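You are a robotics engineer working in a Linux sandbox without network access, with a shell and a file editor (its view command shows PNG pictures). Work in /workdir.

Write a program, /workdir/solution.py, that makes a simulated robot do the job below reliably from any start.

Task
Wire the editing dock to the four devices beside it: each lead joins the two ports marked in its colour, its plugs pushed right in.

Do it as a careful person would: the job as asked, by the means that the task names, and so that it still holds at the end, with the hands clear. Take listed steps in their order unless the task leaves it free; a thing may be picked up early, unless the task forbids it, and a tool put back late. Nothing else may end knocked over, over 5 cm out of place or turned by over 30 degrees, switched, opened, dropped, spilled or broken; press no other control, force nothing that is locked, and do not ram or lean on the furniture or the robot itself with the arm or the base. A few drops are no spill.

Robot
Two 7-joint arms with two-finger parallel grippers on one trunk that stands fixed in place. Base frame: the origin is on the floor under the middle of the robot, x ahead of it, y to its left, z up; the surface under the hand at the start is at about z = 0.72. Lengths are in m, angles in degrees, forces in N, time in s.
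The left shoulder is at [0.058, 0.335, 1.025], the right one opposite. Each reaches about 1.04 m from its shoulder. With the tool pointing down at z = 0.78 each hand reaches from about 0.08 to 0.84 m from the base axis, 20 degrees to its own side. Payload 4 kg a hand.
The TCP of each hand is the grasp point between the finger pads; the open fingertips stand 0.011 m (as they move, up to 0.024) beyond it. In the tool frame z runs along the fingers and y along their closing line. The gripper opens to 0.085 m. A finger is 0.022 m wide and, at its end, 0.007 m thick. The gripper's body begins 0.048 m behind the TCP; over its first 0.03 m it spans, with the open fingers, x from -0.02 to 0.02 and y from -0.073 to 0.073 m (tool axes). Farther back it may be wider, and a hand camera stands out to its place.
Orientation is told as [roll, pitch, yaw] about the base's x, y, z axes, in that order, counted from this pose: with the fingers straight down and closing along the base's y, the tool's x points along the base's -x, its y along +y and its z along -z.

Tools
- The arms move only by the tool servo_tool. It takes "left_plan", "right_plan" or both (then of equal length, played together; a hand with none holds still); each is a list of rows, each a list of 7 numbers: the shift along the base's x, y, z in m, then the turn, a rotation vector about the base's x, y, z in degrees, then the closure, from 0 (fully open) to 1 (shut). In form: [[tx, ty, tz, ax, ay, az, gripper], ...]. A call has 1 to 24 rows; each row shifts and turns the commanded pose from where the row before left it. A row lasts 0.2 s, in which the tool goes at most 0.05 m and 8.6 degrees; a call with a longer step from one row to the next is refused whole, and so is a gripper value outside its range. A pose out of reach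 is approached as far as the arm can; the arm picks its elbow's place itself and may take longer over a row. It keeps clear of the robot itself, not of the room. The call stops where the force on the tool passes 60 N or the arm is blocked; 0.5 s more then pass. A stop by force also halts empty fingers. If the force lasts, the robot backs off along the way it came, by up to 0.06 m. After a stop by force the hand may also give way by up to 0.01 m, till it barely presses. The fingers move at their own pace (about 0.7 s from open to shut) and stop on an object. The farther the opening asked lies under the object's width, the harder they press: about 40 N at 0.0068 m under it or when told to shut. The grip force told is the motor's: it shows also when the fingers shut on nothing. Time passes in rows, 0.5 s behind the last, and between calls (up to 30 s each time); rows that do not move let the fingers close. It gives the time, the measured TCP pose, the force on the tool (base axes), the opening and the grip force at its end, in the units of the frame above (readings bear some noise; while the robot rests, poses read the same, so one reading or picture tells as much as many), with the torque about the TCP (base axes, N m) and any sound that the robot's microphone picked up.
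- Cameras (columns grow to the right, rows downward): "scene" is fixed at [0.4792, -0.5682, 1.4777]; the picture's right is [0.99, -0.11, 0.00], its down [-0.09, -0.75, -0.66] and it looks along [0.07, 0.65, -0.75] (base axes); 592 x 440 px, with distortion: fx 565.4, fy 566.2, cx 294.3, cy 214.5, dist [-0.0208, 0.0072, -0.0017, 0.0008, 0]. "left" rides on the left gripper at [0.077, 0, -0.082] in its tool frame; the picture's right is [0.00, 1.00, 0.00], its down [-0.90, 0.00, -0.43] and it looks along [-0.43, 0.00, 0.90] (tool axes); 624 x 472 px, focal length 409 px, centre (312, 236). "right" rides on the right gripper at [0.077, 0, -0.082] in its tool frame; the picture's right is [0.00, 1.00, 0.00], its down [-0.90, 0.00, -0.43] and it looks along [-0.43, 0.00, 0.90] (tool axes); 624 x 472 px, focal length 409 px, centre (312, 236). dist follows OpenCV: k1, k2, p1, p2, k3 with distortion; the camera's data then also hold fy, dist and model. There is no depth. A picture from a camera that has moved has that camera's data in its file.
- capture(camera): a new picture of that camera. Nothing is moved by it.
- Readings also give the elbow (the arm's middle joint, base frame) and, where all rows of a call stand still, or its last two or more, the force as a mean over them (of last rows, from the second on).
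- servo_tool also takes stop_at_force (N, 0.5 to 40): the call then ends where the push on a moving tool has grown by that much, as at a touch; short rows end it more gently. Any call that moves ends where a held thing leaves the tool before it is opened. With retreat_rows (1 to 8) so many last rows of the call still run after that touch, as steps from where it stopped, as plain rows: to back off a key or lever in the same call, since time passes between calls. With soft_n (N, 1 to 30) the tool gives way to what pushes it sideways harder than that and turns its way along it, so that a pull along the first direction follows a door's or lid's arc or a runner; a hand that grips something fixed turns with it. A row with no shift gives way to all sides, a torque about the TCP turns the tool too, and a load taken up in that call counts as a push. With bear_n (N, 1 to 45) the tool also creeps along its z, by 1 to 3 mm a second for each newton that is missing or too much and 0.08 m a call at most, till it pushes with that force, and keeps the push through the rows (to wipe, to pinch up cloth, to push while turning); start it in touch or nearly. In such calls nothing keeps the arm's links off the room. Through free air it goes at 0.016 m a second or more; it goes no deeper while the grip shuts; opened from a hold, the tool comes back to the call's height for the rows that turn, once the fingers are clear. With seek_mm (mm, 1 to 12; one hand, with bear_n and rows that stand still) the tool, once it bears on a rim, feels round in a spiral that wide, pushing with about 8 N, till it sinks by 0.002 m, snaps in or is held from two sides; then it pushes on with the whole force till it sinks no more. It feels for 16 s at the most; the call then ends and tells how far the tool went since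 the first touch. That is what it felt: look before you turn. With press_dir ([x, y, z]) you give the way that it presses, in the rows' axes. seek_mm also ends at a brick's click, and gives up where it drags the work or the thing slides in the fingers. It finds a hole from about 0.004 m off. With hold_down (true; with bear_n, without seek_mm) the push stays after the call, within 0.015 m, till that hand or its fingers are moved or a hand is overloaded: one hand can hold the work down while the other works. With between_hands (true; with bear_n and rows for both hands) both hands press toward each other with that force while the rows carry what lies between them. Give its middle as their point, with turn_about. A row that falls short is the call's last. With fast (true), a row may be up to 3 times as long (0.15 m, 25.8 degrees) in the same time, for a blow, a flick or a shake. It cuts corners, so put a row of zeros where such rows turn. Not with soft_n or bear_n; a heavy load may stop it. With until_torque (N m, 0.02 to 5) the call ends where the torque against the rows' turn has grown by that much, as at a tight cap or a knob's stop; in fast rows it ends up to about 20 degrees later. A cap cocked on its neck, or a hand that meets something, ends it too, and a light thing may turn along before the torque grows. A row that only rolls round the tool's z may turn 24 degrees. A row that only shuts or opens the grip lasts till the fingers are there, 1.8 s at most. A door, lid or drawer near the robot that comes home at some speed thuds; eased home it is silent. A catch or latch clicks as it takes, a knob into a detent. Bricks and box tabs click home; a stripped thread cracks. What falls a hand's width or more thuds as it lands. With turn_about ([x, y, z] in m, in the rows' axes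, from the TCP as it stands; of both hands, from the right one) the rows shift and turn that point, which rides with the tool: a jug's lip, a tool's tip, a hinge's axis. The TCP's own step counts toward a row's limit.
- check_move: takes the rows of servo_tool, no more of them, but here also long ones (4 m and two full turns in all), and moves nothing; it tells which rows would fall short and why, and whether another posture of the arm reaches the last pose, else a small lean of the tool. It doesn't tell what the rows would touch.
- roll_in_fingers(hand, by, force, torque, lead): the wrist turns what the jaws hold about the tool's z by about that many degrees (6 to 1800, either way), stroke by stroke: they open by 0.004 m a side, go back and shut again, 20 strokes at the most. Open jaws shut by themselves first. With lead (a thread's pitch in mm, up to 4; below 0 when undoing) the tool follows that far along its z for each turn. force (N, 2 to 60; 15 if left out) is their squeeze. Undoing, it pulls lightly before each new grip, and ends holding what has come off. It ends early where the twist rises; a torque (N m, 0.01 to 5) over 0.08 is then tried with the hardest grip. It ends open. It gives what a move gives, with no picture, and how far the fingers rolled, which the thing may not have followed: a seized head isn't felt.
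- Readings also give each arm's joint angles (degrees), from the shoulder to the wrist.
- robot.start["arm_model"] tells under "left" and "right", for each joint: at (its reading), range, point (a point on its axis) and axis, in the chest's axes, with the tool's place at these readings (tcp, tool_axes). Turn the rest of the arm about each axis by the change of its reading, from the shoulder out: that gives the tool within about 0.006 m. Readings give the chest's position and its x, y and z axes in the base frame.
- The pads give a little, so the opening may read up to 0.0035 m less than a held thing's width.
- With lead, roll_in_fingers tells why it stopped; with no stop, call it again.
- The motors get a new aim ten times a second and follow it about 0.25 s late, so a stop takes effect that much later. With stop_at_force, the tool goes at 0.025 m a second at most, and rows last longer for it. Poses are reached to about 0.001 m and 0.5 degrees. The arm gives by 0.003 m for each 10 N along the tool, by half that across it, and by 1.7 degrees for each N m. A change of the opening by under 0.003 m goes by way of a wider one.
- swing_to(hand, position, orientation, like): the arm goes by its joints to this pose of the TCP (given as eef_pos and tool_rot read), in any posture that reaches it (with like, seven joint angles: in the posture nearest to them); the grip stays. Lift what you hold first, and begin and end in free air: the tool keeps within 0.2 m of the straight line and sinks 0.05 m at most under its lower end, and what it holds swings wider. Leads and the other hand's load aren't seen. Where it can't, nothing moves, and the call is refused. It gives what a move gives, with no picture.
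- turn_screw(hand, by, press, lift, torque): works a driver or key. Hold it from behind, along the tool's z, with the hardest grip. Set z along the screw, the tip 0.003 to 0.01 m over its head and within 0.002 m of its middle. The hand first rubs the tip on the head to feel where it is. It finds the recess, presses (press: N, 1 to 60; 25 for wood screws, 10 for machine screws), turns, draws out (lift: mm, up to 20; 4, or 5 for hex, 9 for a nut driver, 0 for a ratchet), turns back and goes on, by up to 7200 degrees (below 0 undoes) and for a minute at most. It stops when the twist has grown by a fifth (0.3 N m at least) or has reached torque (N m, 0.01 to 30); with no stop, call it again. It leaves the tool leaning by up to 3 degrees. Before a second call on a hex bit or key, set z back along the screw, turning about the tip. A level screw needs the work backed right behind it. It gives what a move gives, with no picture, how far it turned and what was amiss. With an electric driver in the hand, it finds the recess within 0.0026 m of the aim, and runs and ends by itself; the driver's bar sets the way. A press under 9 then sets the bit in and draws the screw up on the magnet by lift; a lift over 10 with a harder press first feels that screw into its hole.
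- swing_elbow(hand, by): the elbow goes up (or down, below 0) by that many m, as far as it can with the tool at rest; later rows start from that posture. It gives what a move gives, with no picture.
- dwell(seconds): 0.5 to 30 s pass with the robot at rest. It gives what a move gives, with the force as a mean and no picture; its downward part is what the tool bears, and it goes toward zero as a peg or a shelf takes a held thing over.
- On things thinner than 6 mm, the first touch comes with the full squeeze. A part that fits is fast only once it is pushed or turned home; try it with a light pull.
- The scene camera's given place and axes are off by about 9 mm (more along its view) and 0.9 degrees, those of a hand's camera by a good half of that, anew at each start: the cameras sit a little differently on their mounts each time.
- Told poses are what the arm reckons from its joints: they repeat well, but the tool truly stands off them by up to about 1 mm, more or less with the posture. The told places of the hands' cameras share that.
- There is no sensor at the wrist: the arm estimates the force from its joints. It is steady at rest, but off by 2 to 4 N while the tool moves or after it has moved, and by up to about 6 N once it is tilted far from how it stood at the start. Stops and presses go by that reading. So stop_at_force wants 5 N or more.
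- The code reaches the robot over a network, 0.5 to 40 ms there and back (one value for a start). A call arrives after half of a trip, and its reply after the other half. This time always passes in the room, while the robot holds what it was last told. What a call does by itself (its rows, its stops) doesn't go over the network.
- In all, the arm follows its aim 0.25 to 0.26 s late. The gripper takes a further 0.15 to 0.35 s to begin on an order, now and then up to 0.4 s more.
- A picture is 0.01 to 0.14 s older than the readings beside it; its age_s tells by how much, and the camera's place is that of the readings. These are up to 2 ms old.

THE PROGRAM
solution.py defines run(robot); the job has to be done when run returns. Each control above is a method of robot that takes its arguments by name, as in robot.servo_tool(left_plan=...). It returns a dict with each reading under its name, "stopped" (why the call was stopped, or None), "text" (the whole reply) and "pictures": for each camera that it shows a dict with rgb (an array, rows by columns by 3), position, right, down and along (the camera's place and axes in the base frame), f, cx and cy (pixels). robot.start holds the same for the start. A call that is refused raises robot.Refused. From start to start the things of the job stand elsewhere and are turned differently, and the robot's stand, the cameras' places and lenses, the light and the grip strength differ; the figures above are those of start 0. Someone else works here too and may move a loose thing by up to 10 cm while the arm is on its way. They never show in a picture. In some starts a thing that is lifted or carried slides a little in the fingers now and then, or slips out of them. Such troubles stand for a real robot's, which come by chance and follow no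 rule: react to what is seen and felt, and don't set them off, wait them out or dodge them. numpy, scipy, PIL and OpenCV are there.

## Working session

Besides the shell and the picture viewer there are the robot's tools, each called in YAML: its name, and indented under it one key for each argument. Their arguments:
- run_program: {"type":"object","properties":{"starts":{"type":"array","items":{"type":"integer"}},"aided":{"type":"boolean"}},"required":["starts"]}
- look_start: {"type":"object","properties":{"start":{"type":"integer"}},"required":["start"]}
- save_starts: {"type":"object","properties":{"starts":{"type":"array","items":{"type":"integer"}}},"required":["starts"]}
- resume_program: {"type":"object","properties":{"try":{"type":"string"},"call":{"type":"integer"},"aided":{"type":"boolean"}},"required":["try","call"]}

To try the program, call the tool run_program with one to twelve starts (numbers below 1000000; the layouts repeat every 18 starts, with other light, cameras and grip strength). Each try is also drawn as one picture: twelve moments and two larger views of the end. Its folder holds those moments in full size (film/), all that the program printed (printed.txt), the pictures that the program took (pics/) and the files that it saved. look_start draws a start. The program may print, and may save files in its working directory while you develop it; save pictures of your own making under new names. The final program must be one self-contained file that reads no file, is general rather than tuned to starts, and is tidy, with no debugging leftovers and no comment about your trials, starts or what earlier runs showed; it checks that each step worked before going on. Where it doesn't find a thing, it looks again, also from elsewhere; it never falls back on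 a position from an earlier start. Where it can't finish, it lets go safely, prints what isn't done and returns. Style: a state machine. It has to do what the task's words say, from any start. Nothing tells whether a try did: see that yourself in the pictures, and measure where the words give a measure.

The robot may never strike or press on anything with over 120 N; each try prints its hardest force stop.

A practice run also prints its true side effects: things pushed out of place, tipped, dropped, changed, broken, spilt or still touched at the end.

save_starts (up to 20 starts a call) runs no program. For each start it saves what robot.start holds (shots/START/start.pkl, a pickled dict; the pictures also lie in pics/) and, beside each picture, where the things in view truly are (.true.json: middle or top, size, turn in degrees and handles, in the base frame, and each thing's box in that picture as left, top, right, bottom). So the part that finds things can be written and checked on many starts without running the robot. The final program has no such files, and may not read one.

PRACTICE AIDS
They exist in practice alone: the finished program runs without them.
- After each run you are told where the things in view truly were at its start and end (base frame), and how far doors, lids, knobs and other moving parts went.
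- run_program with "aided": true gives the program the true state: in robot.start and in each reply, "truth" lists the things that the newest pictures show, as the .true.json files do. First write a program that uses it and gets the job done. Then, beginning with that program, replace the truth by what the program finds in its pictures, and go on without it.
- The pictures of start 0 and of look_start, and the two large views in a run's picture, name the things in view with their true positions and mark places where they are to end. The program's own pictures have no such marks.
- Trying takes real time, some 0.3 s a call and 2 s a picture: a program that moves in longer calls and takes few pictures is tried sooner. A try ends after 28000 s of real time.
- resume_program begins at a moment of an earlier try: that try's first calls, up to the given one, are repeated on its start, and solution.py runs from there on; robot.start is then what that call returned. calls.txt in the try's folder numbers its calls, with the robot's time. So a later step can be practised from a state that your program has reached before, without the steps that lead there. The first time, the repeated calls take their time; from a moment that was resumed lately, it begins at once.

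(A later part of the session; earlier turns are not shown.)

View /workdir/view/a.png

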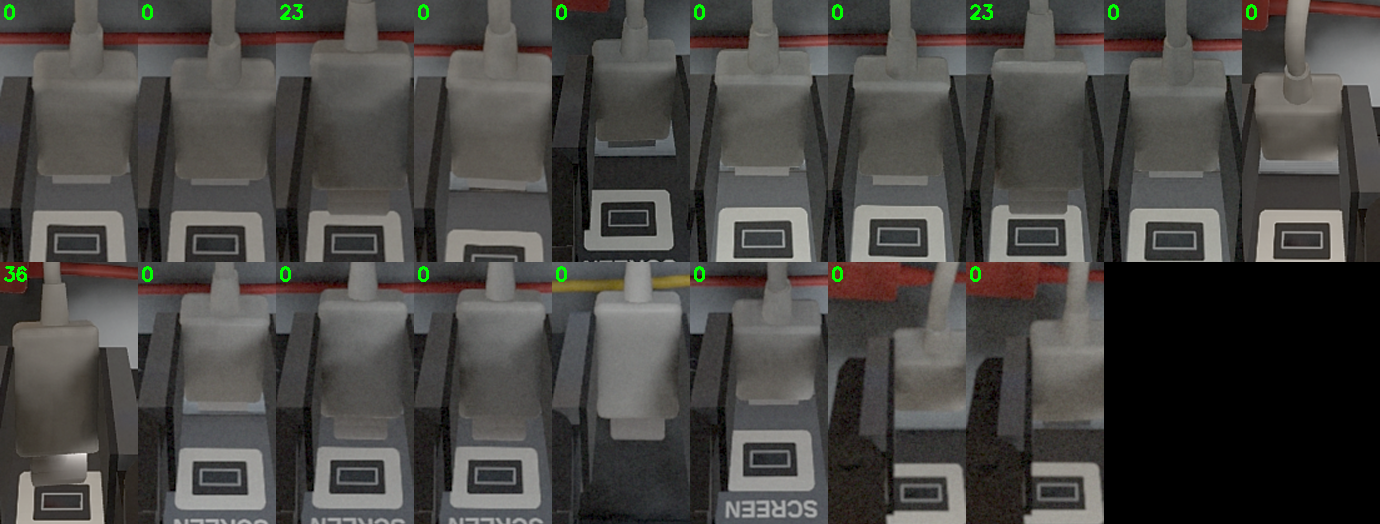

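```bash
cd /workdir; ls; wc -l src/*; cat dev/build.sh; cat src/g_job.py
```

```text
__pycache__
dev
pics
runs
shots
solution.py
src
start0
view
  101 src/a_model.py
  104 src/b_view.py
  109 src/c_board.py
  233 src/d_plug.py
  185 src/e_arm.py
   88 src/f_grasp.py
  450 src/g_job.py
   89 src/z_dev.py
 1359 total
#!/bin/bash
# build.sh final | build.sh [state.pkl|-] [stop step]
cd /workdir
if [ "$1" = final ]; then cat src/[a-y]_*.py > solution.py; else cat src/[a-z]_*.py > solution.py
  if [ -f "$1" ]; then echo "import base64; _RESUME=pickle.loads(base64.b64decode('$(base64 -w0 $1)'))" >> solution.py; fi
  if [ -n "$2" ]; then echo "_STOP=$2" >> solution.py; fi
fi
python -m py_compile solution.py; python -m pyflakes solution.py 2>/dev/null | grep -v redefinition


# ---------------------------------------------------------------- the job

TRAVEL_HEIGHT = 0.145
MAX_TRIES = 8
# Distance (m), then heading, pitch and roll (degrees) of the hand.
CALIBRATION_VIEWS = ((0.34, 0, 20, 0), (0.25, 35, 20, 0), (0.27, 0, 3, 0), (0.25, -35, 20, 0),
                     (0.24, 0, 35, 0), (0.23, 0, 22, 15), (0.23, 0, 22, -15))
# Changes to the aim for one try after another: height (m), pitch and roll (degrees).
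AIM_CHANGES = ((0, 0, 0), (0.003, 3, 0), (-0.003, 0, 3))


class Wiring:
    """The state machine. Each state is a method that returns the next one."""

    def __init__(self, robot):
        self.robot = robot
        self.arms = [Arm(robot, "right"), Arm(robot, "left")]
        self.arm = None
        self.board = None
        self.done, self.entered = set(), set()
        self.tries = dict.fromkeys(STEPS, 0)
        self.searches = self.inspections = self.aims = 0
        self.port = self.overview = self.plug = self.grasp = self.held = None

    def run(self):
        state = self.get_ready
        while state:
            try:
                state = state()
            except (Interrupted, self.robot.Refused) as trouble:
                print(f"{state.__name__}: {trouble}")
                state = self.recover if state not in (self.recover, self.finish) else None

    # ------------------------------------------------------------ helpers

    @property
    def connected(self):
        return self.done - {ASIDE}

    @property
    def boxes(self):
        return obstacles(self.connected)

    def withdraw(self):
        self.arm.rise(BOARD_HEIGHT + TRAVEL_HEIGHT)
        self.arm.park()

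    def use(self, arm):
        """Make this arm the working one, with the other out of its way."""
        if self.arm not in (arm, None):
            self.withdraw()
        self.arm = arm
        self.board[2, 3] = arm.board_height or BOARD_HEIGHT

    def reachable(self, pose):
        return any(arm.board_height and arm.reaches(self.board @ pose) for arm in self.arms)

    def in_reach(self, pose):
        return self.arm.reaches(self.board @ pose)

    def choose_arm(self, *poses):
        """Use the arm that reaches these poses (board frame) best, but keep the present one if it does so easily."""
        def effort(arm):
            return max(arm.stretch(self.board @ pose) + (arm.sign * (self.board @ pose)[1, 3] < -ACROSS) for pose in poses)

        if effort(self.arm) > EASY:
            self.use(min((arm for arm in self.arms if arm.board_height), key=effort))

    def travel(self, pose, opening=WIDE_OPEN):
        """Take the empty hand over the devices to a pose (board frame), coming down along the fingers."""
        self.arm.rise(BOARD_HEIGHT + TRAVEL_HEIGHT)
        self.arm.elbow_out()
        self.arm.closure = 1 - opening / WIDE_OPEN
        above = pose @ frame((0, 0, max(TRAVEL_HEIGHT - pose[2, 3], 0) / pose[2, 2]))
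        self.arm.move(*(self.arm.nearest_reachable(self.board @ place) for place in (above, pose)))

    def track_board(self, view):
        """Bring the board's pose up to date from a view. Returns whether the view showed enough of it."""
        board, _, rings = fit_board([view], self.board, 0.006)
        moved = np.linalg.norm(board[:2, 3] - self.board[:2, 3]) > 0.003
        if len(rings) < (2 if moved else 1):
            rough = spot_board(view, self.board[2, 3])
            board, _, rings = fit_board([view], self.board if rough is None else rough, 0.02)
            if len(rings) < 3:
                return False
        self.board = board
        return True

    def close_in(self):
        """Carry out the planned grasp."""
        landing, beside, final = (self.board @ pose for pose in self.grasp)
        self.arm.settle(landing @ frame((0, 0, 0.04)), step=0.02)
        self.arm.feel(landing)
        self.arm.move(beside, final, step=0.005, turn=2.5)
        self.arm.grip(0)

    def holds_plug(self):
        return abs(self.arm.opening - self.port.kind.width) < 0.0022

    def hand_for(self, plug):
        """The hand's pose in the base frame that puts the held plug at this pose (board frame)."""
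        return self.board @ plug @ inv(self.held)

    def held_plug(self):
        """The held plug's pose in the board frame."""
        return inv(self.board) @ self.arm.pose @ self.held

    def view_ports(self, *ports):
        pose = aim_camera((-0.01, np.mean([port.y for port in ports]), PORT_HEIGHT), 0.25, 0, 12, 0)
        self.choose_arm(pose)
        self.travel(pose)
        view = self.arm.look()
        self.track_board(view)
        return view

    def plug_in_port(self, view, port):
        """The pose (board frame) of the plug that this view shows in a port or hanging from its mouth, or None."""
        fits = [fit_plug([view], self.board @ port_frame(port) @ frame((-gap, 0, 0)), port.colour, port.kind,
                         (0.003, 0.0005, 0.0003, 1, 1.5, 1.5)) for gap in (0.001, port.kind.tip)]
        plug, seen = fits[fits[1][1] > fits[0][1] + 0.1]
        if seen < 0.45:
            return None
        plug = inv(self.board) @ plug
        hanging = port_frame(port) @ frame((0.001 - port.kind.tip, 0, -0.003), 0, 18)
        return hanging if plug[0, 3] < 0.001 - port.kind.tip else plug

    def seated(self, view, port):
        plug = self.plug_in_port(view, port)
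        return plug is not None and plug[0, 3] > -0.002

    # ------------------------------------------------------------ states: getting to know the place

    def get_ready(self):
        for arm in self.arms:
            arm.get_ready()
            arm.park()
        return self.find_board

    def find_board(self):
        """Look round with both hands until the port marks are in view."""
        self.searches += 1
        if self.arm:
            self.withdraw()
        if self.searches > 6:
            print("The dock was not found.")
            return self.finish
        for (reach, pitch), heading, arm in product(((0.36, 18), (0.26, 8)), (-15, 25, -40, 60), self.arms[::-1]):
            arm.closure = 0.0
            arm.move(frame(arm.shoulder, heading * arm.sign) @ frame((reach, 0, 0), 15 * arm.sign, pitch))
            board = spot_board(arm.look(), BOARD_HEIGHT)
            arm.park()
            if board is not None:
                self.board = board
                return self.calibrate
        return self.find_board

    def calibrate(self):
        """Measure the board from several sides, and with it the errors of each arm and its camera."""
        for arm in self.arms:
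            poses = [aim_camera((0, 0.06 * arm.sign, PORT_HEIGHT), *view) for view in CALIBRATION_VIEWS]
            first = self.board @ poses[0]
            if arm.board_height or arm.stretch(first) > FARTHEST + 0.02 or arm.sign * first[1, 3] < 0.08 - ACROSS:
                continue
            self.use(arm)
            self.travel(poses[0])
            views, biases = [], []
            for pose in poses:
                arm.elbow_out()
                arm.move(arm.nearest_reachable(self.board @ pose))
                views.append(arm.look())
                biases.append(arm.bias + views[-1].told[:3, 3] - apply(arm.pose, CAMERA))
                if len(views) == 1 and (rough := spot_board(views[0], BOARD_HEIGHT)) is not None:
                    self.board = rough
            board, _, rings = fit_board(views, self.board, 0.018, calibrate=True, height_slack=0.02)
            if len(rings) < (28 if self.searches == 1 else 15):
                return self.find_board
            arm.bias = np.mean(biases, 0)
            # The views tell the height least well, so a small difference from the expected one is mostly put aside.
            board[2, 3] -= 0.7 * np.clip(board[2, 3] - BOARD_HEIGHT - arm.bias[2], -0.003, 0.003)
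            self.board, arm.errors, _ = fit_board(views, board, 0.004, calibrate=True)
            arm.board_height = self.board[2, 3]
        ready = [arm for arm in self.arms if arm.board_height]
        if not ready:
            return self.find_board
        self.use(self.arm if self.arm in ready else ready[0])
        return self.next_port

    # ------------------------------------------------------------ states: one plug

    def next_port(self):
        if SERVER in self.done or DOCK_BLUE in self.done or self.tries[ASIDE] > 2:
            self.done.add(ASIDE)
        waiting = [port for port in STEPS if port not in self.done and self.tries[port] < MAX_TRIES]
        if not waiting:
            return self.inspect
        self.port = min(waiting, key=lambda port: self.tries[port] // 5)
        self.tries[self.port] += 1
        if self.arm.contorted():
            self.withdraw()
            self.arm.get_ready()
        return self.check_port if self.port in self.entered else self.find_plug

    def check_port(self):
        """A plug that is only partly in its port is taken from there, to be put in afresh."""
        self.overview = self.view_ports(self.port)
        self.plug = self.plug_in_port(self.overview, self.port)
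        if self.plug is None:
            return self.find_plug
        if self.plug[0, 3] < -0.002:
            return self.approach
        self.done.add(self.port)
        return self.next_port

    def find_plug(self):
        """Look the board over for a free plug that fits the port."""
        port = self.port
        kinds = {other.kind for other in PORTS if other.colour == port.colour and other not in self.done}
        places = sorted((port.look_at, -0.22, 0, 0.22), key=lambda y: abs(y - port.look_at))
        for x, y in [(-0.11, y) for y in places if not 0 < abs(y - port.look_at) < 0.1] + [(-0.19, y) for y in places[1:]]:
            pose = frame((x, y, 0.20), 0, 2 if x > -0.15 else 5)
            self.choose_arm(pose)
            self.travel(pose)
            view = self.arm.look()
            if not self.track_board(view) and x > -0.15:
                return self.find_board
            found = []
            plan = Plan(view, self.board, port.kind.height / 2, (-0.14, y), 0.24, self.boxes)
            for rough in spot_plugs(plan, port.colour, port.kind)[:4]:
                fits = {kind: fit_lying_plug(view, rough, port.colour, kind) for kind in kinds}
                plug, seen = fits[port.kind]
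                if seen >= max(0.55, *(other for _, other in fits.values())) and cable_behind(plan, plug, port) > 0.15:
                    plug = inv(self.board) @ plug
                    found.append((seen - 2 * abs(plug[1, 3] - port.look_at), plug))
            if found:
                self.overview, self.plug = view, max(found, key=lambda entry: entry[0])[1]
                return self.approach
        print(f"No free plug was seen for the {port.name}.")
        return self.next_port

    def approach(self):
        """Hover over the plug, measure it from two places, and choose how the fingers come down."""
        port = self.port
        if port is ASIDE and self.plug[1, 3] < port.y + 0.015:
            self.done.add(port)
            return self.next_port
        opening = port.kind.width + FINGER_ROOM
        grasp = plan_grasp(grasp_spot(self.plug, port.kind), opening, self.reachable, self.boxes)
        if grasp is None:
            return self.tug
        self.choose_arm(grasp.final, port_frame(port) @ frame((-PAD_SETBACK, 0, 0), 0, TILT))
        arm, hover, points = self.arm, grasp.beside @ frame((0, 0, 0.06)), gripper_points(opening)
        beside = max((hover @ frame((0, side, 0.015)) for side in (-0.05, 0.05)),
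                     key=lambda pose: min(clearance(pose, points, self.boxes), 0.02) + self.in_reach(pose))
        self.travel(beside, opening)
        arm.elbow_out()
        views = [arm.look()]
        arm.move(arm.nearest_reachable(self.board @ hover), step=0.025)
        views.append(arm.look())
        plug, seen = fit_plug(views, self.board @ self.plug, port.colour, port.kind, (0.004, 0.003, 0.002, 4, 5, 4))
        plan = Plan(views[0], self.board, port.kind.height / 2, self.plug[:2, 3], 0.08, self.boxes)
        if seen < 0.45 or cable_behind(plan, plug, port) < -0.2:
            return self.tug if self.tries[port] % 3 == 0 else self.next_port
        self.plug = inv(self.board) @ plug
        spot = grasp_spot(self.plug, port.kind)
        cables = spot_cables([self.overview, *views], self.board, apply(spot, (-0.017, 0, 0)), port.colour, self.boxes)
        self.grasp = plan_grasp(spot, opening, self.in_reach, self.boxes, landing_places(spot, port, self.connected), cables)
        return self.take if self.grasp else self.tug

    def take(self):
        arm = self.arm
        landing, beside, final = (self.board @ pose for pose in self.grasp)
        slide = (landing - beside)[:3, 3]
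        if slide.any():
            arm.move(frame(slide) @ arm.pose, step=0.025)
        self.close_in()
        if not self.holds_plug():
            print(f"The fingers missed the plug for the {self.port.name}.")
            return self.let_go
        held = inv(arm.pose) @ frame((final - beside)[:3, 3] * [1, 1, 0]) @ self.board @ self.plug
        self.held = frame(held[:3, 3] * [1, 0, 1], 0, angles(held)[1], angles(held)[2] / 2)
        self.aims = 0
        if slide.any():
            arm.move(frame(slide + (0, 0, 0.003)) @ arm.pose, step=0.01)
        return self.put_aside if self.port is ASIDE else self.carry

    def put_aside(self):
        """Draw the plug along the board's front, out of the way."""
        self.lay(frame((np.clip(self.held_plug()[0, 3], -0.165, -0.15), self.port.y, 0), -90), 0.012)
        if self.holds_plug():
            self.done.add(self.port)
        return self.let_go

    def carry(self):
        arm = self.arm
        if np.linalg.norm((self.held_plug() - port_frame(self.port))[:3, 3]) < 0.018:
            arm.move(frame(-0.03 * self.board[:3, 0]) @ arm.pose, step=0.005)
            return self.aim
        arm.move(arm.nearest_reachable(frame((0, 0, 0.035)) @ arm.pose, 10), step=0.015)
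        way = way_to_port(self.held_plug(), self.port, self.connected)
        arm.move(*(arm.nearest_reachable(self.hand_for(pose), 20) for pose in way), step=0.022, turn=6)
        return self.aim

    def aim(self):
        """Hold the plug in front of its port, and measure both the board and the plug in the fingers."""
        arm, port = self.arm, self.port
        before = self.hand_for(frame((-0.085, port.y, 0.048)))
        arm.move(arm.nearest_reachable(before, 15), step=0.02, turn=6)
        arm.elbow_out()
        view = arm.look()
        plug, seen = fit_held_plug(view, arm.pose @ self.held, port.colour, port.kind)
        held = inv(arm.pose) @ plug
        if not self.holds_plug():
            return self.let_go
        if seen < 0.3 or np.linalg.norm((held - self.held)[:3, 3]) > 0.006:
            print(f"The plug for the {port.name} has slid in the fingers.")
            return self.set_down
        if clearance(port_frame(port) @ inv(held), gripper_points(port.kind.width), obstacles()) < 0.0015:
            return self.set_down
        self.held = held
        if not self.track_board(view):
            arm.move(arm.nearest_reachable(self.board @ frame((-0.09, 0.7 * port.y, 0.15), 0, 12)), step=0.025)
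            found = self.track_board(arm.look())
            arm.move(arm.nearest_reachable(self.hand_for(frame((-0.085, port.y, 0.048))), 15), step=0.025)
            if not found:
                return self.set_down
        return self.insert

    def insert(self):
        """Feel the plug into the port and push till it snaps home."""
        arm, port = self.arm, self.port
        height, pitch, roll = AIM_CHANGES[self.aims]
        self.aims += 1

        def poised(gap):
            # Pushing tips the hand forward, so the plug starts with its nose a little up.
            return self.hand_for(frame((-gap, port.y, PORT_HEIGHT + height), 0, 3 + pitch, roll) @ frame((-port.kind.tip, 0, 0)))

        arm.move(poised(0.02), step=0.02)
        arm.settle(poised(0.005))
        arm.heard = ""
        self.entered.add(port)
        arm.play(np.zeros((3, 6)), bear_n=15, seek_mm=5, press_dir=self.board[:3, 0].tolist())
        if "snap" not in arm.heard and self.holds_plug() and self.held_plug()[0, 3] > 0.003 - port.kind.tip:
            self.rock_home()
        if not self.holds_plug():
            return self.let_go
        if "snap" in arm.heard:
            return self.release
        arm.move(frame(-0.025 * self.board[:3, 0]) @ arm.pose, step=0.005)
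        return self.aim if self.aims < len(AIM_CHANGES) else self.set_down

    def rock_home(self):
        """Push a plug that has entered its port harder, rocking it a little."""
        arm = self.arm
        inward, left = self.board[:3, 0], self.board[:3, 1]
        pivot = (arm.pose @ self.held)[:3, 3] - apply(arm.pose, (0, 0, FINGERTIP))
        turns = [-1.5 * left] * 2 + [1.5 * sign * inward for sign in (1, 1, -1, -1, -1, -1, 1, 1)] + [0 * left] * 3
        arm.play([np.r_[0, 0, 0, turn] for turn in turns], bear_n=18, press_dir=inward.tolist(), turn_about=pivot.tolist())

    def release(self):
        """Let the plug go and see that it sits right in."""
        arm, port = self.arm, self.port
        arm.grip(port.kind.width + FINGER_ROOM)
        self.held = None
        arm.move(arm.pose @ frame((0, 0, 0.025)), step=0.01)
        if self.seated(self.view_ports(port), port):
            print(f"Connected: {port.name}.")
            self.done.add(port)
        else:
            print(f"The plug is not right in the {port.name}.")
        return self.next_port

    # ------------------------------------------------------------ states: trouble and the end

    def tug(self):
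        """Draw a plug that the fingers cannot get at into the open, by its cable."""
        port, opening = self.port, CABLE + 0.012
        sleeve = level(self.plug) @ frame((-port.kind.length - RELIEF, 0, CABLE / 2), 180)
        plan = Plan(self.overview, self.board, CABLE / 2, sleeve[:2, 3], 0.16, self.boxes)
        for place in trace_cable(plan, port.colour, self.board @ sleeve)[3::2]:
            spot = level(inv(self.board) @ place) @ frame((0, 0, -0.002), 180)
            cables = spot_cables([self.overview], self.board, spot[:2, 3], port.colour, self.boxes)
            self.grasp = plan_grasp(spot, opening, self.reachable, self.boxes, cables=cables)
            if self.grasp:
                break
        else:
            print(f"The plug for the {port.name} lies where the hand has no room.")
            return self.next_port
        self.choose_arm(self.grasp.final)
        self.travel(self.grasp.landing @ frame((0, 0, 0.06)), opening)
        self.close_in()
        if self.arm.opening > 0.001:
            pull = np.array([-0.075, np.clip(port.y, self.plug[1, 3] - 0.05, self.plug[1, 3] + 0.05)]) - self.plug[:2, 3]
            pull *= min(1, 0.08 / np.linalg.norm(pull))
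            self.arm.move(frame((0, 0, 0.007)) @ self.arm.pose)
            self.arm.feel(frame(self.board[:3, :3] @ (*pull, 0)) @ self.arm.pose)
        return self.let_go

    def lay(self, spot, lift):
        """Bring the held plug down on a spot of the board, from this height."""
        over, on = (self.hand_for(spot @ frame((0, 0, self.port.kind.height / 2 + height))) for height in (lift, 0.003))
        here = self.arm.pose
        here[2, 3] = max(here[2, 3], over[2, 3])
        self.arm.move(*(self.arm.nearest_reachable(pose, 15) for pose in (here, over, on)), step=0.015, turn=6)

    def set_down(self):
        """Lay the held plug on the board to take it afresh."""
        plug = self.held_plug()
        self.lay(frame((np.clip(plug[0, 3], -0.12, -0.05), np.clip(plug[1, 3], -0.27, 0.27), 0), angles(plug)[0]), 0.03)
        return self.let_go

    def let_go(self):
        self.held = None
        self.arm.grip(min(self.arm.opening + 0.012, WIDE_OPEN))
        self.arm.rise(BOARD_HEIGHT + TRAVEL_HEIGHT)
        return self.next_port

    def recover(self):
        """After a move that was stopped: put down what is held, once, and start that plug afresh."""
        if self.port is None:
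            return self.find_board
        if self.held is not None and self.holds_plug() and self.aims < 10:
            self.aims = 10
            return self.set_down
        return self.let_go

    def inspect(self):
        """Look at every connected plug once more; one that has come loose is connected again."""
        self.inspections += 1
        for group in (PORTS[:2], PORTS[2:6], PORTS[6:]):
            view = self.view_ports(*group)
            for port in self.done.intersection(group):
                if not self.seated(view, port):
                    print(f"The plug has come loose from the {port.name}.")
                    self.done.remove(port)
        retry = any(port not in self.done and self.tries[port] < MAX_TRIES for port in PORTS)
        return self.next_port if retry and self.inspections < 4 else self.finish

    def finish(self):
        if self.arm:
            self.withdraw()
        missing = [port.name for port in PORTS if port not in self.done]
        print("Not done: no plug in the " + ", ".join(missing) + "." if missing else "All four leads are connected.")
        return None


def run(robot):
    Wiring(robot).run()
```

```bash
cd /workdir; cat src/a_model.py src/b_view.py src/d_plug.py
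```

```text
"""Wire the editing dock to its four devices, one plug at a time.

Frames (x forward, y left, z up):
  board  on the board's top, under the middle of the dock's face; x points into the ports
  plug   in the middle of the plug's shoulder; x points along its tip
  hand   between the ends of the shut fingers; z runs up them, the camera sits at -x
"""
from collections import namedtuple
from itertools import combinations, product

import cv2
import numpy as np
from scipy.ndimage import gaussian_filter1d, map_coordinates
from scipy.optimize import least_squares
from scipy.spatial.transform import Rotation

# ---------------------------------------------------------------- the equipment

Kind = namedtuple("Kind", "name length width height tip tip_width tip_height")
USB_A = Kind("USB-A", 0.030, 0.017, 0.010, 0.0095, 0.012, 0.0045)
USB_C = Kind("USB-C", 0.028, 0.014, 0.009, 0.0065, 0.0084, 0.003)
HDMI = Kind("HDMI", 0.032, 0.021, 0.011, 0.009, 0.014, 0.005)
RJ45 = Kind("RJ45", 0.028, 0.015, 0.013, 0.013, 0.0117, 0.008)
RELIEF, CABLE = 0.010, 0.004
EDGE_RADIUS = 0.002

# y is the port's place along the board, look_at where along the board its plug is looked for first.
Port = namedtuple("Port", "name colour kind y look_at")
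BACKUP = Port("backup unit", "red", USB_C, 0.275, 0.19)
READER = Port("card reader", "blue", USB_C, 0.168, 0.19)
DOCK_RED = Port("dock (red)", "red", USB_A, 0.0705, 0.05)
DOCK_BLUE = Port("dock (blue)", "blue", USB_A, 0.0235, -0.19)
DOCK_WHITE = Port("dock (white)", "white", HDMI, -0.0235, 0.19)
DOCK_YELLOW = Port("dock (yellow)", "yellow", RJ45, -0.0705, 0.05)
SCREEN = Port("preview screen", "white", HDMI, -0.1725, -0.19)
SERVER = Port("picture server", "yellow", RJ45, -0.283, -0.19)
PORTS = (BACKUP, READER, DOCK_RED, DOCK_BLUE, DOCK_WHITE, DOCK_YELLOW, SCREEN, SERVER)
COLOURS = ("red", "blue", "yellow", "white")

# One lead is finished before the next, in an order that winds none round another. The blue lead's
# dock plug is drawn aside in time, so that the yellow lead's loop does not close over it.
ASIDE = Port("place aside", "blue", USB_A, -0.315, -0.19)
STEPS = (DOCK_WHITE, SCREEN, ASIDE, SERVER, DOCK_YELLOW, BACKUP, DOCK_RED, DOCK_BLUE, READER)
PORT_HEIGHT = 0.032
RING_OUTER, RING_INNER = (0.036, 0.026), (0.023, 0.015)

# Devices and carrying handles in the board frame, from and to along x, y and z.
FIXTURES = [
    (0.0, 0.09, 0.235, 0.315, 0, 0.076),
    (0.0, 0.09, 0.130, 0.207, 0, 0.063),
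    (0.0, 0.10, -0.100, 0.100, 0, 0.060),
    (0.0, 0.07, -0.235, -0.110, 0, 0.125),
    (0.0, 0.10, -0.323, -0.243, 0, 0.110),
    (-0.09, 0.01, 0.330, 0.340, 0, 0.040),
    (-0.09, 0.01, -0.340, -0.330, 0, 0.040),
]
BOARD_HEIGHT = 0.731


# ---------------------------------------------------------------- geometry

def frame(position=(0, 0, 0), heading=0.0, pitch=0.0, roll=0.0):
    """A pose as a 4x4 matrix. Angles are in degrees, and pitch raises the nose."""
    pose = np.eye(4)
    pose[:3, :3] = Rotation.from_euler("ZYX", [heading, -pitch, roll], degrees=True).as_matrix()
    pose[:3, 3] = position
    return pose


def angles(pose):
    """Heading, pitch and roll of a pose."""
    return Rotation.from_matrix(pose[:3, :3]).as_euler("ZYX", degrees=True) * [1, -1, 1]


def nudge(vector):
    """The pose of a small shift and rotation vector (radians)."""
    pose = np.eye(4)
    pose[:3, :3] = Rotation.from_rotvec(vector[3:6]).as_matrix()
    pose[:3, 3] = vector[:3]
    return pose


def apply(pose, points):
    return np.asarray(points) @ pose[:3, :3].T + pose[:3, 3]


def unit(vectors):
    return vectors / np.linalg.norm(vectors, axis=-1, keepdims=True)


def port_frame(port):
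    return frame((0, port.y, PORT_HEIGHT))


def obstacles(connected=()):
    """Boxes round the fixtures, and round the plugs in these ports."""
    return np.array(FIXTURES + [(-port.kind.length - RELIEF, 0, port.y - 0.011, port.y + 0.011, 0.025, 0.039)
                                for port in connected])


inv = np.linalg.inv


# ---------------------------------------------------------------- pictures

class View:
    """A picture of a hand camera, with the camera's told pose and what is known to be wrong with it.

    errors holds the camera's shift and turn on its mount, then the offsets of the joints whose twists are given.
    """

    def __init__(self, picture, opening, twists, errors):
        self.focal = np.array([picture["f"], picture.get("fy", picture["f"])])
        self.centre = np.array([picture["cx"], picture["cy"]]) - 0.5
        rgb = picture["rgb"]
        if picture.get("dist") is not None:
            lens = np.array([[self.focal[0], 0, self.centre[0]], [0, self.focal[1], self.centre[1]], [0, 0, 1]])
            rgb = cv2.undistort(rgb, lens, np.array(picture["dist"], float))
        self.rgb = rgb.astype(np.float32)
        axes = np.array([picture["right"], picture["down"], picture["along"]]).T
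        self.told = np.eye(4)
        self.told[:3, :3] = Rotation.from_matrix(axes).as_matrix()
        self.told[:3, 3] = picture["position"]
        self.opening, self.twists, self.errors = opening, twists, errors
        self.pose = self.corrected(errors)
        self.channels = {}

    def corrected(self, errors):
        return nudge(errors[6:] @ self.twists) @ self.told @ nudge(errors[:6])

    def project(self, points, pose=None):
        """Pixels of points given in the base frame."""
        pose = self.pose if pose is None else pose
        local = (np.asarray(points) - pose[:3, 3]) @ pose[:3, :3]
        return local[..., :2] / np.maximum(local[..., 2:], 1e-3) * self.focal + self.centre

    def on_plane(self, pixels, height):
        """Where the rays through these pixels meet a level plane."""
        rays = np.c_[(pixels - self.centre) / self.focal, np.ones(len(pixels))] @ self.pose[:3, :3].T
        return self.pose[:3, 3] + rays * (height - self.pose[2, 3]) / np.minimum(rays[:, 2:], -1e-3)

    def inside(self, pixels, margin=4):
        size = np.array(self.rgb.shape[1::-1])
        return ((pixels >= margin) & (pixels < size - margin)).all(-1)

    def shows(self, pixels):
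        """Which pixels lie in the picture and are not hidden by the fingers."""
        across, down = np.moveaxis((pixels - self.centre) / self.focal, -1, 0)
        inner = self.opening / 2 / 0.135 - 0.02
        outer = self.opening / 2 / 0.10 + 0.16 + 1.8 * np.maximum(down - 0.27, 0)
        hidden = (down > 0.07 + self.opening) & (abs(across) > inner) & (abs(across) < outer)
        return self.inside(pixels) & ~hidden

    def channel(self, colour):
        """An image that is bright where the picture has this colour."""
        if colour not in self.channels:
            red, green, blue = cv2.split(self.rgb)
            self.channels[colour] = {"red": red - green, "blue": blue - red, "yellow": green - blue,
                                     "white": (red + green + blue) / 3}[colour]
        return self.channels[colour]


def tint(rgb, colour):
    """How surely each pixel is red, blue or yellow, from 0 to 1, whatever its brightness."""
    red, green, blue = cv2.split(np.log(cv2.GaussianBlur(rgb, (0, 0), 0.7) + 6))
    if colour == "red":
        level = np.minimum(red - green - 0.55, (red - green) - (green - blue) - 0.25)
    elif colour == "blue":
        level = blue - red - 0.48
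    else:
        level = np.minimum(green - blue - 0.72, (green - blue) - (red - green) - 0.45)
    return np.clip(0.5 + level / 0.3, 0, 1)


def disc(width):
    return cv2.getStructuringElement(cv2.MORPH_ELLIPSE, (width, width))


def sample(image, pixels):
    return map_coordinates(image, [pixels[..., 1], pixels[..., 0]], order=1, mode="nearest")


def image_normals(view, points, along, outward):
    """Pixels of points on edges, and the edges' outward normals in the picture."""
    pixels = view.project(points)
    tangent = unit(view.project(points + 1e-3 * along) - pixels)
    normals = np.stack([-tangent[:, 1], tangent[:, 0]], 1)
    side = ((view.project(points + 1e-3 * outward) - pixels) * normals).sum(1)
    return pixels, normals * np.where(side < 0, -1, 1)[:, None]


def slopes(image, pixels, normals, offsets):
    """How steeply the image falls along each normal, at half-pixel offsets from each pixel."""
    tangents = np.stack([-normals[:, 1], normals[:, 0]], 1)
    line = pixels[:, None] + offsets[None, :, None] * normals[:, None]
    profile = np.mean([sample(image, line + k * tangents[:, None]) for k in (-1, 0, 1)], 0)
    return -2 * gaussian_filter1d(profile, 1.6, axis=1, order=1)


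def peaks(values, offsets):
    """Place and height of each row's highest value, between the samples."""
    k = np.clip(values.argmax(1), 1, len(offsets) - 2)
    before, top, after = (values[np.arange(len(values)), k + step] for step in (-1, 0, 1))
    fraction = np.clip(0.5 * (before - after) / np.minimum(before - 2 * top + after, -1e-9), -1, 1)
    return offsets[k] + fraction * (offsets[1] - offsets[0]), top


# ---------------------------------------------------------------- finding plugs and cables

class Plan:
    """A view redrawn as a plan of a part of the board, one millimetre to the pixel."""

    STEP = 0.001

    def __init__(self, view, board, height, centre, reach, boxes):
        self.corner = np.asarray(centre[:2]) - reach
        self.board = board
        count = int(2 * reach / self.STEP)
        grid = np.mgrid[:count, :count].transpose(1, 2, 0) * self.STEP + self.corner
        pixels = view.project(apply(board, np.dstack([grid, np.full((count, count), height)])))
        hidden = np.zeros(view.rgb.shape[:2], np.uint8)
        for box in boxes.reshape(-1, 3, 2):
            corners = view.project(apply(board, list(product(*box))))
            cv2.fillConvexPoly(hidden, cv2.convexHull(np.clip(corners, -5000, 5000).astype(np.int32)), 1)
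        self.valid = view.shows(pixels) & (sample(hidden, pixels) == 0) & (grid[..., 0] < 0)
        self.rgb = cv2.remap(view.rgb, pixels.astype(np.float32), None, cv2.INTER_LINEAR)

    def mask(self, colour):
        """How surely each pixel shows a lead of this colour, from 0 to 1."""
        if not self.valid.any():
            return np.zeros(self.valid.shape, np.float32)
        if colour != "white":
            return (tint(self.rgb, colour) * self.valid).astype(np.float32)
        palest = self.rgb.min(2)
        filled = np.where(self.valid, palest, np.median(palest[self.valid]))
        ground = cv2.medianBlur(filled.astype(np.uint8), 55)
        neutral = palest > 0.68 * self.rgb.max(2)
        return np.clip((palest / (ground + 3.0) - 1.2) / 0.3, 0, 1).astype(np.float32) * (neutral & self.valid)

    def bridged(self, colour):
        """The colour's mask, carried on under the cables that cross it."""
        mask = self.mask(colour)
        others = np.max([self.mask(other) for other in COLOURS if other != colour], 0)
        covered = cv2.dilate(others, disc(5))
        return np.maximum(mask, np.minimum(cv2.morphologyEx(mask, cv2.MORPH_CLOSE, disc(13)), covered))

    def at(self, image, points):
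        """The image's values at points given in the base frame."""
        cells = (apply(inv(self.board), points)[..., :2] - self.corner) / self.STEP
        return sample(image, cells[..., ::-1]) * ((cells >= 0) & (cells < len(image))).all(-1)

    def pose(self, cell, heading, height):
        return self.board @ frame((*(self.corner + np.array(cell) * self.STEP), height), heading)


def plug_stencil(kind, heading):
    """Weights that add up to about 1 over a plug's mask: body and cable sleeve for, surroundings against."""
    x, y = np.mgrid[-32:33, -32:33] * Plan.STEP
    cos, sin = np.cos(np.radians(heading)), np.sin(np.radians(heading))
    along, across = x * cos + y * sin, abs(y * cos - x * sin)
    front, side = kind.length / 2, kind.width / 2
    body = (abs(along) < front - 0.001) & (across < side - 0.001)
    sleeve = (along < -front - 0.002) & (along > -front - 0.016) & (across < 0.002)
    flanks = (abs(along) < front + 0.008) & (across > side + 0.003) & (across < side + 0.008)
    shoulders = (abs(along) > front + 0.004) & (abs(along) < front + 0.009) & (across > 0.0055) & (across < side + 0.003)
    beyond = (along > front + 0.004) & (along < front + 0.016) & (across < 0.002)
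    parts = ((body, 0.85), (sleeve, 0.15), (flanks, -0.6), (shoulders, -0.25), (beyond, -0.1))
    return sum(part * weight / part.sum() for part, weight in parts).astype(np.float32)


def spot_plugs(plan, colour, kind):
    """Rough poses of the plugs of this colour that lie in the plan, the surest first."""
    mask = plan.bridged(colour)
    headings = np.arange(-180, 180, 7.5)
    scores = np.array([cv2.filter2D(mask, -1, plug_stencil(kind, heading), borderType=cv2.BORDER_CONSTANT)
                       for heading in headings])
    thick = cv2.morphologyEx(mask, cv2.MORPH_OPEN, disc(9))
    best, found = scores.max(0) * (cv2.blur(thick, (15, 15)) > 0.35), []
    while best.max() > 0.45:
        cell = np.unravel_index(best.argmax(), best.shape)
        middle = plan.pose(cell, headings[scores[:, cell[0], cell[1]].argmax()], kind.height / 2)
        found.append(middle @ frame((kind.length / 2, 0, 0)))
        cv2.circle(best, (int(cell[1]), int(cell[0])), 22, 0, -1)
    return found


def trace_cable(plan, colour, start):
    """Poses (base frame) 5 mm apart along a cable, from a pose that lies on it and points along it."""
    mask = cv2.GaussianBlur(plan.bridged(colour), (0, 0), 1.5)
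    ahead = np.outer(np.arange(0.003, 0.026, 0.002), (1, 0, 0))
    poses = [start]
    while len(poses) < 30:
        options = [poses[-1] @ frame(heading=turn) for turn in range(-30, 31, 3)]
        scores = [plan.at(mask, apply(option, ahead)).mean() for option in options]
        if max(scores) < 0.15:
            break
        poses.append(options[int(np.argmax(scores))] @ frame((0.005, 0, 0)))
    return poses


def cable_behind(plan, plug, port):
    """How much more cable shows behind a plug than before it, from 1 down to -1 for a pose that is back to front."""
    line = np.array(list(product(np.arange(0.004, 0.03, 0.001), (-0.001, 0, 0.001), [0])))
    mask = plan.bridged(port.colour)
    return plan.at(mask, apply(plug, -line - (port.kind.length, 0, 0))).mean() - plan.at(mask, apply(plug, line)).mean()


def spot_cables(views, board, centre, own_colour, boxes):
    """Points (board frame) near a place at which the views agree in showing a cable of another colour."""
    points = []
    for height in np.arange(0.003, 0.035, 0.003):
        plans = [Plan(view, board, height, centre, 0.08, boxes) for view in views]
        seen = np.sum([plan.valid for plan in plans], 0) >= min(len(views), 2)
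        for colour in set(COLOURS) - {own_colour}:
            cells = np.argwhere(seen & np.all([(plan.mask(colour) > 0.6) | ~plan.valid for plan in plans], 0))
            points.append(np.c_[plans[0].corner + cells * Plan.STEP, np.full(len(cells), height)])
    return np.vstack(points)


def box_outline(eye, middle, size, radius):
    """Points on the outline of a rounded box seen from eye, with their edge and outward directions."""
    half, rows = np.array(size) / 2 - radius, []
    for axis, signs in product(range(3), product((-1, 1), repeat=2)):
        along = np.eye(3)[axis]
        faces = np.roll(np.eye(3), -axis, 0)[1:] * np.array(signs)[:, None]
        edge = middle + faces.sum(0) * half
        if np.prod(faces @ (eye - edge)) < 0:
            outward = unit(np.cross(along, eye - edge))
            outward *= np.sign(outward @ faces.sum(0))
            for part in np.linspace(-0.9, 0.9, 2 + int(half[axis] / 0.0009)):
                rows.append((edge + part * half * along + radius * outward, along, outward))
    return np.array(rows)


def plug_outline(view, plug, kind):
    """The outlines of a plug's body and of its metal tip, as far as this view sees them."""
    eye = apply(inv(plug), view.pose[:3, 3])
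    middle, size = np.array([-kind.length / 2, 0, 0]), np.array([kind.length, kind.width, kind.height])
    body = box_outline(eye, middle, size, EDGE_RADIUS)
    sleeve = np.outer(np.linspace(-kind.length, -kind.length - RELIEF - 0.005, 12), (1, 0, 0))
    gaps = np.linalg.norm(np.cross(sleeve[:, None] - eye, unit(body[:, 0] - eye)), axis=2).min(0)
    tip = box_outline(eye, np.array([kind.tip / 2, 0, 0]), (kind.tip, kind.tip_width, kind.tip_height), 0.0004)
    rays = tip[:, None, 0] + unit(eye - tip[:, None, 0]) * np.linspace(0, 0.03, 31)[:, None]
    covered = (abs(rays - middle) < size / 2 + 0.0002).all(2).any(1)
    return body[gaps > 0.004], tip[~covered]


class Outline:
    """One part of a plug's outline in one view, and the image in which it shows best."""

    def __init__(self, view, plug, rows, colour):
        self.view, self.points = view, rows[:, 0]
        self.image, self.signed = view.channel(colour), colour != "white"
        self.flank = (abs(rows[:, 2, 1]) > 0.7) & self.signed
        along, outward = rows[:, 1] @ plug[:3, :3].T, rows[:, 2] @ plug[:3, :3].T
        self.pixels, self.normals = image_normals(view, apply(plug, self.points), along, outward)

    def contrast(self, fall):
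        return fall if self.signed else np.maximum(fall, -0.8 * fall)

    def scores(self, poses, blur):
        """For each pose, roughly how many of the points have an edge under them."""
        pixels = self.view.project(np.einsum("nij,kj->nki", poses[:, :3, :3], self.points) + poses[:, None, :3, 3])
        fall = sample(self.image, pixels - blur * self.normals) - sample(self.image, pixels + blur * self.normals)
        return np.tanh(self.contrast(fall) / 15).sum(1)

    def snap(self, reach):
        """Move the pixels onto the nearest edges in the image."""
        offsets = np.arange(-reach, reach + 0.1, 0.5)
        distance, strength = peaks(self.contrast(slopes(self.image, self.pixels, self.normals, offsets)), offsets)
        self.found = self.view.inside(self.pixels) & (strength > 2) & (abs(distance) < reach - 0.5)
        self.pixels = self.pixels + distance[:, None] * self.normals

    def misses(self, plug, shading):
        """How far the pose puts the points from their edges. Shade makes flanks look a little narrow."""
        offset = ((self.view.project(apply(plug, self.points)) - self.pixels) * self.normals).sum(1)
        return (offset - shading * self.flank)[self.found]


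def fit_plug(views, plug, colour, kind, spread):
    """Fit a plug's pose to its outline in the views.

    spread tells how far off the given pose may be: three shifts (m), then roll, pitch and heading (degrees).
    Returns the pose and the share of the body's outline that was seen where the pose puts it.
    """
    spread = np.r_[spread[:3], np.radians(spread[3:])]
    middle = frame((-kind.length / 2, 0, 0))

    def pose_of(steps):
        return plug @ middle @ nudge(steps[:6] * spread) @ inv(middle)

    def outlines(pose):
        parts = [(view, *plug_outline(view, pose, kind)) for view in views]
        return ([Outline(view, pose, body, colour) for view, body, _ in parts],
                [Outline(view, pose, tip, "white") for view, _, tip in parts if len(tip)])

    steps, draws = np.zeros(7), np.random.default_rng(0)
    bodies, tips = outlines(plug)
    count = sum(len(body.points) for body in bodies)
    for width, blur in ((1.0, 3.0), (0.4, 2.0), (0.2, 1.5)):
        trials = np.vstack([steps, steps + width * np.c_[draws.standard_normal((500, 6)), np.zeros(500)]])
        poses = np.array([pose_of(trial) for trial in trials])
        scores = sum(part.scores(poses, blur) for part in bodies + tips) / count
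        steps = trials[(scores - 0.006 * (trials ** 2).sum(1)).argmax()]

    for reach in (4, 3, 3):
        bodies, tips = outlines(pose_of(steps))
        for part in bodies + tips:
            part.snap(reach)

        def costs(trial):
            pose = pose_of(trial)
            return np.r_[np.concatenate([weight * np.arcsinh(part.misses(pose, 1.5 * trial[6]) / 0.5)
                                         for parts, weight in ((bodies, 1), (tips, 0.5)) for part in parts]), 2.5 * trial]

        steps = least_squares(costs, steps).x
    pose = pose_of(steps)
    seen = sum((abs(body.misses(pose, np.clip(1.5 * steps[6], 0, 1.2))) < 1).sum() for body in bodies)
    return pose, float(seen / sum(len(body.points) for body in bodies))


def fit_lying_plug(view, rough, colour, kind):
    """Fit a spotted plug. One that is partly hidden is spotted a little off, so it gets further tries."""
    fits = []
    for ahead in (0, 0.004, -0.004):
        fits.append(fit_plug([view], rough @ frame((ahead, 0, 0)), colour, kind, (0.003, 0.002, 0.001, 3, 3, 6)))
        if fits[-1][1] > 0.7:
            break
    return max(fits, key=lambda fit: fit[1])


def fit_held_plug(view, plug, colour, kind):
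    """Fit a plug between the fingers: where the grasp put it or, if it clearly is not there, farther off."""
    near = fit_plug([view], plug, colour, kind, (0.004, 0.0007, 0.0008, 3, 2.5, 1))
    if near[1] > 0.5:
        return near
    far = fit_plug([view], plug, colour, kind, (0.006, 0.002, 0.002, 3, 8, 2))
    return far if far[1] > near[1] + 0.2 else near
```

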